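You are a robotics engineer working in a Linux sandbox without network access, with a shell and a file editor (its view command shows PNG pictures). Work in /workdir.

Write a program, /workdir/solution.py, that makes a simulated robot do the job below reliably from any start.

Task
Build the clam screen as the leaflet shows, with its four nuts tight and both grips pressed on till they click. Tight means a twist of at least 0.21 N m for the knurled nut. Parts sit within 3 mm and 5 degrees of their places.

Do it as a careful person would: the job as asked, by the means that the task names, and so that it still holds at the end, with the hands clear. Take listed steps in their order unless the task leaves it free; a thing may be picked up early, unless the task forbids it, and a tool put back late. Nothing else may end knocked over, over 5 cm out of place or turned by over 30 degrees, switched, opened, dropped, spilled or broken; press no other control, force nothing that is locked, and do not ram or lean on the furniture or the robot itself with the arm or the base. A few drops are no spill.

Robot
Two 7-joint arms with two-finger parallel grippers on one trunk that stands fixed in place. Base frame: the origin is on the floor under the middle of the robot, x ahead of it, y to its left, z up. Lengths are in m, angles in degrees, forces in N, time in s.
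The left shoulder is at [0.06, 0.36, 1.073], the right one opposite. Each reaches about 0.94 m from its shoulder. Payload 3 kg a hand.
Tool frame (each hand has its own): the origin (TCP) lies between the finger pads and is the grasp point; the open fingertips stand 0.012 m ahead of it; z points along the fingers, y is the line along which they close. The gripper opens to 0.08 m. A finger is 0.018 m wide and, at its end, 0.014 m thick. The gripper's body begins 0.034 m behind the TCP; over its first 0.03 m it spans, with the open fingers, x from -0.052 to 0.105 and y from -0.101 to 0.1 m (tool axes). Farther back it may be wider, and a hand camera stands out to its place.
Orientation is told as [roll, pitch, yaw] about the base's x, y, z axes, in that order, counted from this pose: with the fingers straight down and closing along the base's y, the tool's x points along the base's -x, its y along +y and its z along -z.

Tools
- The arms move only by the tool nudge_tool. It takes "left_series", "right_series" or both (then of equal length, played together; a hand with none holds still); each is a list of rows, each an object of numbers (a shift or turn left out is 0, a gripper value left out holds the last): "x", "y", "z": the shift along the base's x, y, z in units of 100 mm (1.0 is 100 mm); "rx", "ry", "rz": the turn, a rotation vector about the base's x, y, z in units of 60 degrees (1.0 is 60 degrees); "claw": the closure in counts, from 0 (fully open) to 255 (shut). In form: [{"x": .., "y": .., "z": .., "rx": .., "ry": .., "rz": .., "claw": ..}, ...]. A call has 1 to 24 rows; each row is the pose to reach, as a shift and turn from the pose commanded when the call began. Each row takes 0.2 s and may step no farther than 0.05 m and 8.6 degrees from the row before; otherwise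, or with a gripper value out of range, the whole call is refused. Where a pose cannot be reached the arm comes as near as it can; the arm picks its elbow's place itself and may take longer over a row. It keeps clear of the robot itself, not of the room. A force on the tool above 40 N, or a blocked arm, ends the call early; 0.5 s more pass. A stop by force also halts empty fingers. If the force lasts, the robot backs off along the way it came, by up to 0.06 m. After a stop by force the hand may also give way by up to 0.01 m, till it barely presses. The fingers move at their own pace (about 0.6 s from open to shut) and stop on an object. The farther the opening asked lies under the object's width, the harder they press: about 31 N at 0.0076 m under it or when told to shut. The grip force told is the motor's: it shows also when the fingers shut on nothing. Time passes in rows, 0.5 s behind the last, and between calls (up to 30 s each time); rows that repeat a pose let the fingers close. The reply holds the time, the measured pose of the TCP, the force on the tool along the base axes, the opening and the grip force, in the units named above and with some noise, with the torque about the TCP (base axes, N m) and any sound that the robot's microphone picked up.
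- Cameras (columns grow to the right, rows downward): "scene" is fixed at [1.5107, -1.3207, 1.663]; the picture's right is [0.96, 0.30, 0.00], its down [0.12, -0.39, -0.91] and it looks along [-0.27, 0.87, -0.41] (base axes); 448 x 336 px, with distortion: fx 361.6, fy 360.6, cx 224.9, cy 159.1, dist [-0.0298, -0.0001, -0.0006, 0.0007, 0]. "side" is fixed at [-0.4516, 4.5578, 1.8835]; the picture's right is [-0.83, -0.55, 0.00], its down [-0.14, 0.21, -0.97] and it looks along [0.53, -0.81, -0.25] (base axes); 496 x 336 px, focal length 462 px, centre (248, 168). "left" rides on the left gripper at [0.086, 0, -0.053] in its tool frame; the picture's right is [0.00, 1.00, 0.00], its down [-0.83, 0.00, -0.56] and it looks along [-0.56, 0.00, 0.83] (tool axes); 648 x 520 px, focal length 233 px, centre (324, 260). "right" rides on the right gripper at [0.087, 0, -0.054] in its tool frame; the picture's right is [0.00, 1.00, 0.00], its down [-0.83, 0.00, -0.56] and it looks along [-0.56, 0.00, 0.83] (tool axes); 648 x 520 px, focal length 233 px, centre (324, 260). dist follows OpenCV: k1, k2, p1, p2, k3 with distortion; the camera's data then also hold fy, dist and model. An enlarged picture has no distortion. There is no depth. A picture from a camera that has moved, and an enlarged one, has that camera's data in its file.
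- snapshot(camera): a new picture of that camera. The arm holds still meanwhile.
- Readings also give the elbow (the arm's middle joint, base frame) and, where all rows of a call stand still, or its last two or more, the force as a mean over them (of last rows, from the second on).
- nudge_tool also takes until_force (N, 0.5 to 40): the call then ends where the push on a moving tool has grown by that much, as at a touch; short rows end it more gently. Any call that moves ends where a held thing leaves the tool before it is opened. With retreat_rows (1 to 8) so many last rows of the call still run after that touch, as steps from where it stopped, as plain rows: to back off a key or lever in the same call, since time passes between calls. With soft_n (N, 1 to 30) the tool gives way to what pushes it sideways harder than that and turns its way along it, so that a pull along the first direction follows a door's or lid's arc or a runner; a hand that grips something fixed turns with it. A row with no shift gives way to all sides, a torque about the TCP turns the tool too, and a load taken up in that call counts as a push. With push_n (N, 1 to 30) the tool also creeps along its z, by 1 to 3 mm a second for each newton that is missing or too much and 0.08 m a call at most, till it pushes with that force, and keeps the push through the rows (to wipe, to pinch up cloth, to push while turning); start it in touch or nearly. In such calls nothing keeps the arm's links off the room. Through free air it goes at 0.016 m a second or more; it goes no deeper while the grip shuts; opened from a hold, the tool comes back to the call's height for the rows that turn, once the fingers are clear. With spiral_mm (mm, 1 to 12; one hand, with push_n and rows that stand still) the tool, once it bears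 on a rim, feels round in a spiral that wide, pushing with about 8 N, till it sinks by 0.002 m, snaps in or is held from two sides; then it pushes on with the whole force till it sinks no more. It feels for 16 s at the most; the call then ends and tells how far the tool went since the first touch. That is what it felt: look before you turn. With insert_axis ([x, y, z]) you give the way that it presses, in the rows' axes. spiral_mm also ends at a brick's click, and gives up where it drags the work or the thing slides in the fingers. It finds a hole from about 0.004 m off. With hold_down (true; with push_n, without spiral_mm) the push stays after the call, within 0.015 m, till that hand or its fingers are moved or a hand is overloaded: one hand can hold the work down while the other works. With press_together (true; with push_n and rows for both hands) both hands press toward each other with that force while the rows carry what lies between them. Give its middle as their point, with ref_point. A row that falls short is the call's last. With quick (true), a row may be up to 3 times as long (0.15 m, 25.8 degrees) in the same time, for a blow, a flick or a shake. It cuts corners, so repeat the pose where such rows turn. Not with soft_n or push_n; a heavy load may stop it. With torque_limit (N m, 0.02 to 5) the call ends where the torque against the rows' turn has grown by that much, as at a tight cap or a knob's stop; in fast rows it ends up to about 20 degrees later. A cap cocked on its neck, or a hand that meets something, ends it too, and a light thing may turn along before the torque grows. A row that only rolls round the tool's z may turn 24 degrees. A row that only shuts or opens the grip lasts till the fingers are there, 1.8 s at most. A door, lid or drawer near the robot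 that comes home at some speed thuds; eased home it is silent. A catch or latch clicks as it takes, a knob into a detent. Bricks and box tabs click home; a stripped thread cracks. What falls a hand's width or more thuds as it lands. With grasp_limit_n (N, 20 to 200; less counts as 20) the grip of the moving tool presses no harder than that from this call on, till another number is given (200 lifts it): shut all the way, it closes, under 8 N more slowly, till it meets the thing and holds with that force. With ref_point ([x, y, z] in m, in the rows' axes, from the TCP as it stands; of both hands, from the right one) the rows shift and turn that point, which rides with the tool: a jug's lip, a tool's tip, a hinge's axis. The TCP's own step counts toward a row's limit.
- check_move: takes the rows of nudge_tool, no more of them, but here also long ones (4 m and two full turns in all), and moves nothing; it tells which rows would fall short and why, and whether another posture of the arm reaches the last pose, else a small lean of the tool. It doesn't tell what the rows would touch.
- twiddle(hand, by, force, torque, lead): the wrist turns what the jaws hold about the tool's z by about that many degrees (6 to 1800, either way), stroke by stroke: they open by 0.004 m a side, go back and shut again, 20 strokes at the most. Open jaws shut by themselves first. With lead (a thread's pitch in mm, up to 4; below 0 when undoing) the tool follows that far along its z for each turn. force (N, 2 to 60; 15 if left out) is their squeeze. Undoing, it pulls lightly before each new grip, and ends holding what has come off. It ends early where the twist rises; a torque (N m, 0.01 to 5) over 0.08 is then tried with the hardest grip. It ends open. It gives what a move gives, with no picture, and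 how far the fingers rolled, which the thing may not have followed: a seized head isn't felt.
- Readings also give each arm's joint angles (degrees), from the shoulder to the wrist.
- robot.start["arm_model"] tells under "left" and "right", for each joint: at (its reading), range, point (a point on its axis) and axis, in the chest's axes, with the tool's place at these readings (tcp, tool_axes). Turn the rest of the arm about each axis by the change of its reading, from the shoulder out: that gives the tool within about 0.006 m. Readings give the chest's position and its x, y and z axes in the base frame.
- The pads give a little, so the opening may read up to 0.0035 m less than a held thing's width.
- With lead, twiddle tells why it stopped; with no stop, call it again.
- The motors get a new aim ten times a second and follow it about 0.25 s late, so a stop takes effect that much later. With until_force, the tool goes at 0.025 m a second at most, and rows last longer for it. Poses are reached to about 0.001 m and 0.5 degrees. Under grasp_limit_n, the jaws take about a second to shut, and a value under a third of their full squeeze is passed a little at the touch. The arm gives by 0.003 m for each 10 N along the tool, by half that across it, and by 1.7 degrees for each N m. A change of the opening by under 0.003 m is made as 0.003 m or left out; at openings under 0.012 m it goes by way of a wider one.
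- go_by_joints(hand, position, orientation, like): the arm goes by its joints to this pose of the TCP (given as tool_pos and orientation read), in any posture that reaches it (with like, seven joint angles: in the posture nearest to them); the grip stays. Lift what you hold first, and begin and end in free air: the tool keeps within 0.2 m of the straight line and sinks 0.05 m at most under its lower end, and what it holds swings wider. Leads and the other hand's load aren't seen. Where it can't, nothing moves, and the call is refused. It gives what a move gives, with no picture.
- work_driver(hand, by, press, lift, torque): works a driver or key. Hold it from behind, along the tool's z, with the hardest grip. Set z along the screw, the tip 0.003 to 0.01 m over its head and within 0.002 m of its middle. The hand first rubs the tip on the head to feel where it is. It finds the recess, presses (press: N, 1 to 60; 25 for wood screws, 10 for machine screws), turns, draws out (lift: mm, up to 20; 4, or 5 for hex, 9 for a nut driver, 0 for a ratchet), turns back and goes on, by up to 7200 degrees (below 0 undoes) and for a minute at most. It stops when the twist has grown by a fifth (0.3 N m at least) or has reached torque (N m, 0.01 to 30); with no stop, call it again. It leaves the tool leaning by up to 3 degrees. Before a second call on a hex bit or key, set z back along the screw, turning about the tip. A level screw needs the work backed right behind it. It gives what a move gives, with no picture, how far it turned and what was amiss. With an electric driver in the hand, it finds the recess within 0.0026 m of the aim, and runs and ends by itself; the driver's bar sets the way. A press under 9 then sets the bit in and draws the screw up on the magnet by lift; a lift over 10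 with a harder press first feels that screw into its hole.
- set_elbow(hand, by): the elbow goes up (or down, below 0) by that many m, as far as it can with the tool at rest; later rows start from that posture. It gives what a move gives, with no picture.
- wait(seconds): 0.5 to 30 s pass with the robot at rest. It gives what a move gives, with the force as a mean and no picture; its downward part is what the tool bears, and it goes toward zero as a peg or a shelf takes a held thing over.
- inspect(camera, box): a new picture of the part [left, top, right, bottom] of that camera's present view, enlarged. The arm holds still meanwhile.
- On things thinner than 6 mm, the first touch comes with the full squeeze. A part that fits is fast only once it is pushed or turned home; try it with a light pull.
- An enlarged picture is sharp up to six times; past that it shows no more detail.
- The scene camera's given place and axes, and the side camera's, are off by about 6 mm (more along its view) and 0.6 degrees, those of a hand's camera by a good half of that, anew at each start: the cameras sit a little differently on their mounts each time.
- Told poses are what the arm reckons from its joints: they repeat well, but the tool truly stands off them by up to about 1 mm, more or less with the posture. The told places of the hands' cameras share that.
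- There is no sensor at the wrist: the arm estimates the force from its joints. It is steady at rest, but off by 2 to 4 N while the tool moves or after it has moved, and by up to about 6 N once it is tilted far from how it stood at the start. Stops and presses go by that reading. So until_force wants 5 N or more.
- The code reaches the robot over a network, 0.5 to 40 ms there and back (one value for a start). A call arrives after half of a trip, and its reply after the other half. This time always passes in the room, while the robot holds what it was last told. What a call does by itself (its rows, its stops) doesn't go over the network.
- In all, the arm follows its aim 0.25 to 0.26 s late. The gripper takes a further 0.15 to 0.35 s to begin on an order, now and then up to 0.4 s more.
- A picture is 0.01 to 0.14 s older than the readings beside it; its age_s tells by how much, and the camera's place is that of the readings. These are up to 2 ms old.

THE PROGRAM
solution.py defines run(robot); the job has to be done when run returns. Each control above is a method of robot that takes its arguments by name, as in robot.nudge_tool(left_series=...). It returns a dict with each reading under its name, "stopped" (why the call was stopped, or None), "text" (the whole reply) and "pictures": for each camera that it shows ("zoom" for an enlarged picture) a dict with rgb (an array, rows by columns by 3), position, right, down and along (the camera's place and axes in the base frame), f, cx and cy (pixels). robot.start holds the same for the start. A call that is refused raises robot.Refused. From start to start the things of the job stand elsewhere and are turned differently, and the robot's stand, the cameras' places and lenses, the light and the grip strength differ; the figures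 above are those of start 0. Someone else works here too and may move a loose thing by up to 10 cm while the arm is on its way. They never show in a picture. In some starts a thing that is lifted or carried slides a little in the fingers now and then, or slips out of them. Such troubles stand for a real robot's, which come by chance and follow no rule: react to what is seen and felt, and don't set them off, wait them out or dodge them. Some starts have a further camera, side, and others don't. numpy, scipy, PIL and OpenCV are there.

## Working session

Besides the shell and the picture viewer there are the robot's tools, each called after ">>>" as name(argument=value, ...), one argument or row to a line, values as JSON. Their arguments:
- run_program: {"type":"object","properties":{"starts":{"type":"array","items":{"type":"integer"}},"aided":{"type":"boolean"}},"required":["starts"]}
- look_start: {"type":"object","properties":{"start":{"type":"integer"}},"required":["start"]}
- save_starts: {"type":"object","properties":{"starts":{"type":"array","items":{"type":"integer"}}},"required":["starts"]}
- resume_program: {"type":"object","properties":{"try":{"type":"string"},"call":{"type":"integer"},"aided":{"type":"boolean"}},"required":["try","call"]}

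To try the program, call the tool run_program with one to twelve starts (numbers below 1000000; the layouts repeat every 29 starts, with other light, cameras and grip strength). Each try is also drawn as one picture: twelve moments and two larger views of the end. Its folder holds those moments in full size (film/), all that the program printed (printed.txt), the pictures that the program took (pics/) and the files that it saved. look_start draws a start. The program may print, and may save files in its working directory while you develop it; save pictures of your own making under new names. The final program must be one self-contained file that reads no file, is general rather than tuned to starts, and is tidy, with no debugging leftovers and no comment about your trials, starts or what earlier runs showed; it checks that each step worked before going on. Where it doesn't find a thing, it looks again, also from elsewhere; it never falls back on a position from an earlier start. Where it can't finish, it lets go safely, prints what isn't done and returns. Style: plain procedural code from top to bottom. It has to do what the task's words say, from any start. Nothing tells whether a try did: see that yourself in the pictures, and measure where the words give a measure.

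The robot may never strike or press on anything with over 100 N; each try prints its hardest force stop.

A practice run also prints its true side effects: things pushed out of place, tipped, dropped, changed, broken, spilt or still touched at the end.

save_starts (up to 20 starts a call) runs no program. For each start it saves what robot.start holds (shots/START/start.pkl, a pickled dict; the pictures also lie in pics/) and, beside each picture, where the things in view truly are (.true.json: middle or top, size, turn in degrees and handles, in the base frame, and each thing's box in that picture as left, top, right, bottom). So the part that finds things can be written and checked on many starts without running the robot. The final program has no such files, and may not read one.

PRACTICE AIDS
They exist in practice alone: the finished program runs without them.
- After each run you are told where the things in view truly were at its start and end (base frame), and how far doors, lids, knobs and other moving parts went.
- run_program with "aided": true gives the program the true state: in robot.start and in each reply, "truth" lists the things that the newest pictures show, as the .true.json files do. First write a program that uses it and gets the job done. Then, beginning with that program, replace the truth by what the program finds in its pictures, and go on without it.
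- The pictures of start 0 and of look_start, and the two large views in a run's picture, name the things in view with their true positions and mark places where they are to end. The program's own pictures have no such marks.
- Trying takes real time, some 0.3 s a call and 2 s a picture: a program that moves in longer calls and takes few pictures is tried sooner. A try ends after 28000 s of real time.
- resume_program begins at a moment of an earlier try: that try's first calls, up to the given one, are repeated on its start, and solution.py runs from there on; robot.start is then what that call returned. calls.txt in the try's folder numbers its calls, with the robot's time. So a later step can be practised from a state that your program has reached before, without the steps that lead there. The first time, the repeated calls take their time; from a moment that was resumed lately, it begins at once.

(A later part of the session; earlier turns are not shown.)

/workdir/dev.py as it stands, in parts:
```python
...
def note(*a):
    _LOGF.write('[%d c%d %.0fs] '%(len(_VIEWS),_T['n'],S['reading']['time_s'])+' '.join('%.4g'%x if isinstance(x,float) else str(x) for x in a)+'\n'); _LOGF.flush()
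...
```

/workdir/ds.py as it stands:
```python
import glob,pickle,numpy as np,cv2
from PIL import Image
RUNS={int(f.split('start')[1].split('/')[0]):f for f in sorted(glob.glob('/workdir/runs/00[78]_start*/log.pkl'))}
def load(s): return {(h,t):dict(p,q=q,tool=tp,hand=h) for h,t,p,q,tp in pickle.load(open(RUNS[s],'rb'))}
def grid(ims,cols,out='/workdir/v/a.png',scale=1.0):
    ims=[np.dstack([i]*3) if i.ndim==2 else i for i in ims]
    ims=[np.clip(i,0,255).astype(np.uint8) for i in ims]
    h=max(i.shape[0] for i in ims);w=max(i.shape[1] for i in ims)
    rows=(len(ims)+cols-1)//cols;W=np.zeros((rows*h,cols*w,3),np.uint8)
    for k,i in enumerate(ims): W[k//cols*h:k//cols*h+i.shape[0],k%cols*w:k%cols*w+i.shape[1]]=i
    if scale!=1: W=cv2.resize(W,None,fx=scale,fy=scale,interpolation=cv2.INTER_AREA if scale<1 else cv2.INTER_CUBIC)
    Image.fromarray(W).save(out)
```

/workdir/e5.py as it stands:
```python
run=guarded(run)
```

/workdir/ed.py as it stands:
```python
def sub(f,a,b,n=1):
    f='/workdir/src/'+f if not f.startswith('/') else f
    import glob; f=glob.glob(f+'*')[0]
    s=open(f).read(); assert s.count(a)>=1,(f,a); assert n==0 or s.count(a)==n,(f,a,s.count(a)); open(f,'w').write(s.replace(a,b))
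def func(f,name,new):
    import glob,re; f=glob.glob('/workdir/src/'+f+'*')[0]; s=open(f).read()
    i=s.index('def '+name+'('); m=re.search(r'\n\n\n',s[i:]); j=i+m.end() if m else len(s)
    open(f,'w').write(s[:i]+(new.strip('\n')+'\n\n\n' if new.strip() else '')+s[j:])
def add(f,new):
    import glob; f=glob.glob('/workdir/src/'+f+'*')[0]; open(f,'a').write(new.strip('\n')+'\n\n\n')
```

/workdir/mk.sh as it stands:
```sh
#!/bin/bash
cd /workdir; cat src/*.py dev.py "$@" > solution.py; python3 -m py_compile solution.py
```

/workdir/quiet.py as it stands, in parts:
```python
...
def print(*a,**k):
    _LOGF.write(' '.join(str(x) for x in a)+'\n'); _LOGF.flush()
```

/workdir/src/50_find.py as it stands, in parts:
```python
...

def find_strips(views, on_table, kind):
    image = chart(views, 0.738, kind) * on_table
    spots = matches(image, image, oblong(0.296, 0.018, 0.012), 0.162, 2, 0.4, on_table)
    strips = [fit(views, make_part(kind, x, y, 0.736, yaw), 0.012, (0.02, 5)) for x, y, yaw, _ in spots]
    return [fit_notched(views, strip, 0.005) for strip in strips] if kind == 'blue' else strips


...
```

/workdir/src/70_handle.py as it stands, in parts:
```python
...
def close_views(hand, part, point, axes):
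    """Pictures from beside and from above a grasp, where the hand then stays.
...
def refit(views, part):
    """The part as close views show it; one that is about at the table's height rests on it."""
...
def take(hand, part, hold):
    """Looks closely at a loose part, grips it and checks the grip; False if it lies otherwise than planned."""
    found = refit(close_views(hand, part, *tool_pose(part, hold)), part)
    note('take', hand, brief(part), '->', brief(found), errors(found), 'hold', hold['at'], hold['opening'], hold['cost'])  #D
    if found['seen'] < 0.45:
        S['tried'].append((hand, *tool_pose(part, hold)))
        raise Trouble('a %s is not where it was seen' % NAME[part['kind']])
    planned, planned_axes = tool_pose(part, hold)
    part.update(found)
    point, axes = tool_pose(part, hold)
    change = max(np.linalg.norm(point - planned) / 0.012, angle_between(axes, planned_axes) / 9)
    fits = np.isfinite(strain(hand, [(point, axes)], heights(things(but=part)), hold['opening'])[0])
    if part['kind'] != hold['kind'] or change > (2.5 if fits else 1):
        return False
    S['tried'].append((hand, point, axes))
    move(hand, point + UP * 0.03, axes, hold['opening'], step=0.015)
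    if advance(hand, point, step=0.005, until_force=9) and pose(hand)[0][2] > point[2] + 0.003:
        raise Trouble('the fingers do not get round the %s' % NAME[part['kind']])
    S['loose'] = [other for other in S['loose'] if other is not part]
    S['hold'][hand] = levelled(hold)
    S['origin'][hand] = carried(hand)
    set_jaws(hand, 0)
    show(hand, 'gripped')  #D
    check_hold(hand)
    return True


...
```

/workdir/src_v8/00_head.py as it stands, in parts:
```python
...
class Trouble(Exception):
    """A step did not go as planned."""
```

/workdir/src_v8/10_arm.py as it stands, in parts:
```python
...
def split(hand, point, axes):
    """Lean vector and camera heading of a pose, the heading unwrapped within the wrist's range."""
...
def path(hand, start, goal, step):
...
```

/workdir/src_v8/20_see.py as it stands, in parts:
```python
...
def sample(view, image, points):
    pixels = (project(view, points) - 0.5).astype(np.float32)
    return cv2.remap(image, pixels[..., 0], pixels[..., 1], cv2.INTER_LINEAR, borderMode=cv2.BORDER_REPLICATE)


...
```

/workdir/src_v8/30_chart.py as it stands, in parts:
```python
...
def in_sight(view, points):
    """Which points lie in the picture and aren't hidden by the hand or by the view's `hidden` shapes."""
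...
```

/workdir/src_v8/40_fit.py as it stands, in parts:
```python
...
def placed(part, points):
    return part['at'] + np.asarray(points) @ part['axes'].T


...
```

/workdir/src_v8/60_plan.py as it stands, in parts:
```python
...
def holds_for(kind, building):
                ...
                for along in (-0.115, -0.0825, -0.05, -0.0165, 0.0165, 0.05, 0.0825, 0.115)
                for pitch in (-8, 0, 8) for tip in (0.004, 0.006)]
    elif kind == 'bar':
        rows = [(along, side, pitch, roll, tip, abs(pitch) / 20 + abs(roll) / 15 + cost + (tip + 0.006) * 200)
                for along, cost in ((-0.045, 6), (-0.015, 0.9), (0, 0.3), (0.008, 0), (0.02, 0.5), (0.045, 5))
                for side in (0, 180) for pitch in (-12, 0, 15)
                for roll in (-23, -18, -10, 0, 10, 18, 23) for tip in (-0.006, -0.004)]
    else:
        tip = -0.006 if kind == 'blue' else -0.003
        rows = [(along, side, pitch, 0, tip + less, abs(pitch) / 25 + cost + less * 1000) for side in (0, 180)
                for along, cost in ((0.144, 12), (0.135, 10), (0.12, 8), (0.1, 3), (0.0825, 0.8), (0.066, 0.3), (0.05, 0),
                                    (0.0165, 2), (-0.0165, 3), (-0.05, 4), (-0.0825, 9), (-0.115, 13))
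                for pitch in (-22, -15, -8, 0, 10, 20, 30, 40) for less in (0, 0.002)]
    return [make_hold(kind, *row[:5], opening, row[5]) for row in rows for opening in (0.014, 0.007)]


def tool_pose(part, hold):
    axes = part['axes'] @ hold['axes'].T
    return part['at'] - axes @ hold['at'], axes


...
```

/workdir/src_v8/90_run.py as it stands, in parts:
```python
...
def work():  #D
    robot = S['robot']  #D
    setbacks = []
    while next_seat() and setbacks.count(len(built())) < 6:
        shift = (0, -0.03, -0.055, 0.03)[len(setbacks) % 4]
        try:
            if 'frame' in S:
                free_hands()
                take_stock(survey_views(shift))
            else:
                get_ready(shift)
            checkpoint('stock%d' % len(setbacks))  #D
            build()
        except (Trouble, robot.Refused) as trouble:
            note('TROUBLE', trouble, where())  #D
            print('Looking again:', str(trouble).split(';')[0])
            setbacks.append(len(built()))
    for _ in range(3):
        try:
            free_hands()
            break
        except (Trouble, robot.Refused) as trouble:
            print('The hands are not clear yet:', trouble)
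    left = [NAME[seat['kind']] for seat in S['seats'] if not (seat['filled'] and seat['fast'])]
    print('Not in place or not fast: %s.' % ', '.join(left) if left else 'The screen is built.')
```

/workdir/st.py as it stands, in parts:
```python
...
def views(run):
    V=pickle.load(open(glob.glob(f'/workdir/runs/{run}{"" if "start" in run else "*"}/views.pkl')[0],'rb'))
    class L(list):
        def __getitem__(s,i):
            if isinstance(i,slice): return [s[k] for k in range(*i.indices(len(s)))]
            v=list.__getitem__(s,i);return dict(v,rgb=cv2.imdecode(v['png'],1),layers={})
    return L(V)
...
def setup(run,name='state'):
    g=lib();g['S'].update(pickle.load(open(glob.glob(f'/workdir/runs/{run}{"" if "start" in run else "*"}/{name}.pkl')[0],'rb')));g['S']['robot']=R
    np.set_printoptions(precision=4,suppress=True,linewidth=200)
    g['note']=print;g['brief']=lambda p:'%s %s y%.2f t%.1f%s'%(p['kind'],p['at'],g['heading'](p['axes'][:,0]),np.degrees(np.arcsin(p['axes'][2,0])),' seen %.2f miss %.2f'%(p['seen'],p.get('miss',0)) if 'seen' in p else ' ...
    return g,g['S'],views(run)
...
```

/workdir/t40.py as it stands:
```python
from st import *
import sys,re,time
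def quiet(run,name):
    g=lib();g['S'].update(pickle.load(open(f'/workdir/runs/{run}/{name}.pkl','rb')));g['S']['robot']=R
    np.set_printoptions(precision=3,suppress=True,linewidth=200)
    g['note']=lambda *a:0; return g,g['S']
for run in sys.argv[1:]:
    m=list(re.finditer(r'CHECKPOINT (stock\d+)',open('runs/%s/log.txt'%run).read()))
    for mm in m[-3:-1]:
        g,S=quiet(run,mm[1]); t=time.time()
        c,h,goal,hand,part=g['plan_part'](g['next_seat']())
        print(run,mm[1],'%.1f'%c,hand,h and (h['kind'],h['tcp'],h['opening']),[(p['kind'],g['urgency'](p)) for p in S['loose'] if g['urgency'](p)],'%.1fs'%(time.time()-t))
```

```bash
cd /workdir && python3 - <<'P'
from ed import *
sub('60',"""        tip = -0.006 if kind == 'blue' else -0.003
        rows = [(along, side, pitch, 0, tip + less, abs(pitch) / 25 + cost + less * 1000) for side in (0, 180)""","""        tips = (-0.006, -0.004, 0.003) if kind == 'blue' else (-0.003, -0.001)
        rows = [(along, side, pitch, 0, tip, abs(pitch) / 25 + cost + (tip - tips[0]) * 1000) for side in (0, 180)""")
sub('60',"for less in (0, 0.002)]","for tip in tips]")
sub('90',"except (Trouble, robot.Refused) as trouble:\n            note","except (Trouble, robot.Refused, ValueError, cv2.error) as trouble:\n            note")
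P
python3 t40.py 036_start21 036_start1 036_start11 036_start20 036_start23 036_start605 036_start606 036_start581; python3 lg.py 036 700
```

```text
036_start21 stock4 11.2 left ('blue', array([0.05 , 0.   , 0.015]), 0.036) [] 1.0s
036_start21 stock5 11.2 left ('blue', array([0.05 , 0.   , 0.015]), 0.036) [] 0.8s
036_start1 stock3 2.4 left ('red', array([0.05 , 0.   , 0.009]), 0.036) [] 1.5s
036_start1 stock4 2.3 left ('grip', array([-0.011,  0.   ,  0.006]), 0.039) [] 0.3s
036_start11 stock6 2.3 left ('grip', array([-0.011,  0.   ,  0.006]), 0.039) [] 0.2s
036_start11 stock7 inf None None [] 0.1s
036_start20 stock3 2.0 left ('red', array([0.05 , 0.   , 0.009]), 0.036) [] 1.7s
036_start20 stock4 3.2 left ('grip', array([-0.011,  0.   ,  0.005]), 0.039) [] 0.3s
036_start23 stock10 inf None None [] 0.1s
036_start23 stock11 inf None None [] 0.1s
036_start605 stock9 inf None None [] 0.2s
036_start605 stock10 inf None None [] 0.1s
036_start606 stock5 2.2 left ('red', array([0.05 , 0.   , 0.009]), 0.036) [] 1.0s
036_start606 stock6 2.3 left ('grip', array([-0.011,  0.   ,  0.006]), 0.039) [] 0.3s
036_start581 stock3 4.7 left ('blue', array([-0.017,  0.   ,  0.006]), 0.036) [] 1.1s
036_start581 stock4 6.1 left ('blue', array([0.066, 0.   , 0.008]), 0.028999999999999998) [] 1.3s
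1 |sh@17 |sh@19 |sh@21 |sh@23 |sh@25 |DRAG |Lbl@31 !blue 0.07! <<dropped lift < fill < build@34 c134>> |Lbl@38  |Lbl@44  |Rba@50  |Rba@55  |Rba@60 !bar 0.04! <<dropped lift < fill < build@62 c247>> |sh@66 |Rba@69  |Rba@74  |Rba@79  |Rba@84  |Rba@89  |Lre@94 !red 0.08! <<dropped lift < fill < build@97 c388>> |Lre@101  |Lre@107  |Lnu@113 5.6 |Rnu@117 5.9 |Lnu@121 5.8 |Rnu@125 6.4 |Lgr@129 !grip 0.1! <<dropped lift < fill < build@131 c541>> |Lgr@135 7.8 t-1.8 !heard: snap! p-2.9 |Rgr@141 !grip 0.05! <<dropped lift < fill < build@143 c600>> |Rgr@147 7.3 t0.6 !heard: snap! p-0.7 END 1208s
11 |sh@17 |sh@19 |sh@21 |sh@23 |DRAG |Lbl@29 !blue 0.1! <<dropped lift < fill < build@32 c118>> |Lbl@36 40.2 <<the frame is not where it was seen sight_fra@43 c159>> ! 16 (left hand): the held thing left t! |sh@47 |DRAG |Rbl@53 <<a notched strip is not where it was seen tak@56 c208>> |Rbl@60  |Lbl@66  |Rba@72  |Rba@77  |DRAG |Rba@86  |Rba@91  |Rba@96  |Rba@101 !bar 0.04! <<dropped lift < fill < build@103 c398>> |Rba@107  |Rba@112  |Lre@117 !red 0.09! <<dropped lift < fill < build@120 c474>> |Lre@124  |Lre@130  |Lnu@136 6.1 |Rnu@140 6.0 |sh@144 |Lnu@146 5.8 |sh@150 |Rnu@152 6.4 |Lgr@156 !grip 0.09! <<dropped lift < fill < build@158 c660>> |Lgr@162 8.2 t-0.2 !heard: snap! p-1.6 |sh@168 !grip 0.12
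18 |sh@18 |sh@20 |sh@22 |sh@24 <<the fingers do not hold the nut check_hold <@26 c87>> |sh@30 |sh@32 |DRAG |Lbl@38  |Lbl@44 !blue 0.11! <<dropped lift < fill < build@47 c180>> |Lbl@51 8.5 8.6 8.6 <<a notched strip does not go into its seat pu@60 c235>> |Rbl@64  |Rba@70 3.9 |Rba@75 !bar 0.04! <<dropped lift < fill < build@77 c310>> |Rba@81 5.5 5.2 5.3 <<a bar does not go into its seat put_in < fil@89 c362>> |Rba@93 3.0 |Rba@98 4.7 4.8 4.7 <<a bar does not go into its seat put_in < fil@106 c439>> |Rba@110 4.2 |Rba@115 5.1 5.1 4.9 <<a bar does not go into its seat put_in < fil@123 c515>> |Rba@127 4.4 |Rba@132 5.6 5.5 5.3 <<a bar does not go into its seat put_in < fil@140 c593>> |Rba@144 4.1 |Rba@1
20 |sh@18 |sh@20 |sh@22 |sh@24 |DRAG |Lbl@30  |Lbl@36 !blue 0.06! <<dropped lift < fill < build@39 c142>> |Lbl@43  |Rba@49  |Rba@54  |Rba@59  |Rba@64  |Rba@69 |Rba@71 |Rba@73  |Rba@78  |Rba@83 !bar 0.07! <<dropped lift < fill < build@85 c323>> |Rba@89 4.1 |Lre@94 !red 0.11! <<dropped lift < fill < build@97 c375>> |Lre@101  |Lre@107  |Lnu@113 5.7 |Rnu@117 6.2 |Lnu@121 6.1 |Rnu@125 6.2 |sh@129 !grip 0.07! <<dropped lift < shift_part < <genexpr> < fill@131 c527>> |Lgr@135 8.0 t0.3 !heard: snap! p-0.8 |sh@141 !grip 0.1! <<dropped lift < shift_part < <genexpr> < fill@143 c588>> |sh@147 |Rgr@149 7.9 t-0.2 !heard: snap! p-1.3 END 1171s
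21 |sh@17 |sh@19 |sh@21 |DRAG |Lbl@27 !blue 0.01! <<dropped lift < fill < build@30 c106>> |Lbl@34  <<the hands cannot get at a notched strip fill@40 c139>> <<the hands cannot get at a notched strip fill@44 c152>> <<the hands cannot get at a notched strip fill@48 c164>> <<the hands cannot get at a notched strip fill@52 c178>> <<the hands cannot get at a notched strip fill@56 c190>> <<the hands cannot get at a notched strip fill@60 c202>> END 476s
23 |sh@17 |sh@19 |sh@21 |sh@23 |DRAG |Lbl@29 !blue 0.08! <<dropped lift < fill < build@32 c121>> |UP@36 |Lbl@40  |Lbl@46  |Rba@52  |Rba@57  |Rba@62  |Rba@67  |Rba@72 !bar 0.09! <<dropped lift < fill < build@74 c290>> |Rba@78 <<the fingers do not get round the bar take < @80 c309>> |Rba@84 <<the fingers do not get round the bar take < @86 c329>> |Rba@90  |Rba@95  |Rba@100  |Lre@105  |Lre@111 !red 0.03! <<dropped lift < fill < build@114 c445>> |Lre@118  |Lnu@124 5.2 |Rnu@128 6.5 |Rnu@132 <<the fingers do not hold the nut check_hold <@134 c525>> |Rnu@138 6.5 |Rnu@142 5.5 |Lgr@146 !grip 0.04! <<dropped lift < fill < build@148 c595>> |Lgr@152 7.8 t-0.0 !heard: snap! p-1.1 |Rgr@158 !grip 0.11! <<drop
581 |sh@17 |sh@19 |sh@21 |sh@23 |sh@25 |DRAG |Lbl@31 !blue 0.11! <<dropped lift < fill < build@34 c135>> |Lbl@38 <<the fingers do not get round the notched str@41 c156>> |Lbl@45 <<the fingers do not hold the notched strip ch@48 c180>> |Lbl@52 <<the fingers do not get round the notched str@55 c207>> |Lbl@59 <<the fingers do not get round the notched str@62 c229>> |Lbl@66 <<the fingers do not hold the notched strip ch@69 c253>> END 568s
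604 |sh@17 |sh@19 |sh@21 |sh@23 |DRAG |Lbl@29  |Lbl@35 !blue 0.11! <<dropped lift < fill < build@38 c144>> |sh@42 |Lbl@45  |Rba@51  |Rba@56  |Rba@61  |Rba@66 !bar 0.1! <<dropped lift < fill < build@68 c261>> |Rba@72 <<the fingers do not get round the bar take < @74 c280>> |Rba@78  |Rba@83  |Rba@88  |Rba@93  |Lre@98 ! 6 (left hand): the held thing left th! <<stopped in row 6 (left hand): the held thing@101 c389>> |sh@105 |Lre@108  |Lre@114 !red 0.03! <<dropped lift < fill < build@117 c449>> |sh@121 |Lre@124  |Rnu@130 |sh@132 |Rnu@135 |sh@137 |Rnu@140 |sh@142 |Rnu@145 |sh@147 |sh@150 <<the work does not advance build@153 c557>> |Lnu@157 ! 3 (left hand): the held thing left th! <<stopped in row 3 (
605 |sh@17 |sh@19 |sh@21 |sh@23 |sh@25 |sh@27 |DRAG |Lbl@33 !blue 0.13! <<dropped lift < fill < build@36 c147>> |Lbl@40 ! 10 (left hand): the held thing left t! <<stopped in row 10 (left hand): the held thin@43 c169>> |Lbl@47  <<a notched strip is not in sight fill < build@53 c202>> |UP@57 |Lbl@59 |UP@62 |Lbl@64 |UP@67 |Lbl@69 |UP@72 |Rbl@76  |Rba@82  |Rba@87  |Rba@92  |Rba@97  |Rba@102  |Rba@107  |Rba@112 !bar 0.05! <<dropped lift < fill < build@114 c433>> |Rba@118  |Lre@123 !red 0.03! <<dropped lift < fill < build@126 c484>> |Lre@130  |Lre@136  |Lnu@142 6.2 |Rnu@146 5.4 |Lnu@150 6.1 |Rnu@154 6.0 |Rgr@158 !grip 0.04! <<dropped lift < fill < build@160 c637>> |Lgr@164 8.0 t-0.2 !heard: snap! p-1.
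606 |sh@18 |sh@20 |sh@22 <<the fingers do not hold the nut check_hold <@24 c75>> |sh@28 |sh@30 |sh@32 |DRAG |Lbl@38 !blue 0.03! !heard: thud! <<dropped lift < fill < build@41 c157>> |Lbl@45  |Lbl@51  |Rba@57  |Rba@62  |Rba@67  |Rba@72  |Rba@77  |Rba@82  |Rba@87 !bar 0.1! <<dropped lift < fill < build@89 c349>> |Rba@93 <<the fingers do not hold the bar check_hold <@95 c367>> |Rba@99 3.4 |Lre@104  |Lre@110 !red 0.1! <<dropped lift < fill < build@113 c446>> |Lre@117  |Lnu@123 5.2 |Rnu@127 6.1 |Rnu@131 5.9 |Lnu@135 5.9 |Rgr@139 !grip 0.01! !heard: thud! <<dropped lift < fill < build@141 c576>> |Lgr@145 8.5 t0.3 !heard: snap! p-1.1 |Rgr@151 !grip 0.04! <<dropped lift < fill < build@153 c636>> |Rgr@15
```

```bash
cd /workdir && cat > t45.py <<'P'
from st import *
import re
def feat(g,vs,p):
    out=[]
    for v in vs:
        pts=g['placed'](p,np.array([[(0.033*i+d,0,0.008) for d in np.linspace(-0.012,0.012,25)] for i in range(-3,4)]))
        ok=g['in_sight'](v,pts).all(1)
        if ok.sum()<2: continue
        pr=np.log(g['sample'](v,v['rgb'][...,2],pts)[ok]+4.)
        out.append(np.median(np.median(pr,1)-np.percentile(pr,10,axis=1)))
    return np.round(out,2)
res=[]
for run in sorted(glob.glob('runs/0[23]*')):
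    if not os.path.exists(run+'/views.pkl'): continue
    run=run[5:]
    try: g,S,V=setup(run)
    except Exception: continue
    g['note']=lambda *a:0
    for m in re.finditer(r'\[(\d+) c\d+ \d+s\] take \w+ .*-> blue \[([^\]]*)\] y(\S+) t(\S+) seen (\S+) .* (t\d+|X|-) hold',open('runs/%s/log.txt'%run).read()):
        p=g['make_part']('blue',*map(float,m[2].split()),float(m[3])); p['axes']=p['axes']@g['turn']([0,-np.radians(float(m[4])),0]); n=int(m[1])
        f=feat(g,V[n-3:n],p)
        if float(m[5])>0.45: res.append((max(f,default=-1),run,n,m[6],m[5],f))
res.sort(key=lambda r:r[0]); print(len(res))
for r in res[:14]: print(r)
P
python3 t45.py
```

```text
48
(np.float64(0.01), '036_start18', 54, 't158', '0.72', array([0.01, 0.01, 0.01]))
(np.float64(0.01), '036_start18', 67, 't174', '0.91', array([0.01, 0.01, 0.01]))
(np.float64(0.53), '036_start604', 48, 't13', '0.89', array([0.5 , 0.46, 0.53]))
(np.float64(0.54), '036_start1', 47, 't0', '0.86', array([0.54, 0.36, 0.42]))
(np.float64(0.57), '034_start203', 42, 't0', '0.88', array([0.57]))
(np.float64(0.6), '036_start11', 63, 't0', '0.95', array([0.5 , 0.54, 0.6 ]))
(np.float64(0.61), '036_start23', 43, 't0', '0.89', array([0.53, 0.56, 0.61]))
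(np.float64(0.61), '036_start605', 43, 't4', '0.73', array([0.47, 0.28, 0.61]))
(np.float64(0.61), '036_start605', 79, 't0', '0.93', array([0.53, 0.48, 0.61]))
(np.float64(0.62), '036_start20', 46, 't0', '0.99', array([0.62, 0.34, 0.62]))
(np.float64(0.63), '036_start23', 49, 't0', '0.91', array([0.63, 0.62, 0.62]))
(np.float64(0.63), '036_start605', 50, 't3', '0.61', array([0.5 , 0.56, 0.63]))
(np.float64(0.65), '036_start11', 39, 't0', '0.90', array([0.65]))
(np.float64(0.65), '036_start604', 32, 't0', '0.88', array([0.57, 0.58, 0.65]))
```

```bash
cd /workdir && python3 - <<'P'
from ed import *
sub('50',"def find_strips(",'''def notches_up(views, strip):
    """Whether the dark notches show along the top of a strip that lies flat."""
    probes = placed(strip, [[(0.033 * i + d, 0, 0.008) for d in np.linspace(-0.012, 0.012, 25)] for i in range(-3, 4)])
    shades = [np.log(sample(view, view['rgb'][..., 2], probes)[in_sight(view, probes).all(1)] + 4.) for view in views]
    depths = [np.median(np.median(shade, 1) - np.percentile(shade, 10, axis=1)) for shade in shades if len(shade) > 1]
    return max(depths, default=1) > 0.08


def find_strips(''')
sub('70',"""    found = refit(close_views(hand, part, *tool_pose(part, hold)), part)
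    note('take'""","""    views = close_views(hand, part, *tool_pose(part, hold))
    found = refit(views, part)
    note('take'""")
sub('70',"""    planned, planned_axes = tool_pose(part, hold)
""","""    if found['kind'] == 'blue' and not notches_up(views, found):
        raise Trouble('a notched strip lies upside down')
    planned, planned_axes = tool_pose(part, hold)
""")
P
./fin.sh && ./mk.sh e5.py
```

```text
unused []
1768 lines, longest 130
```

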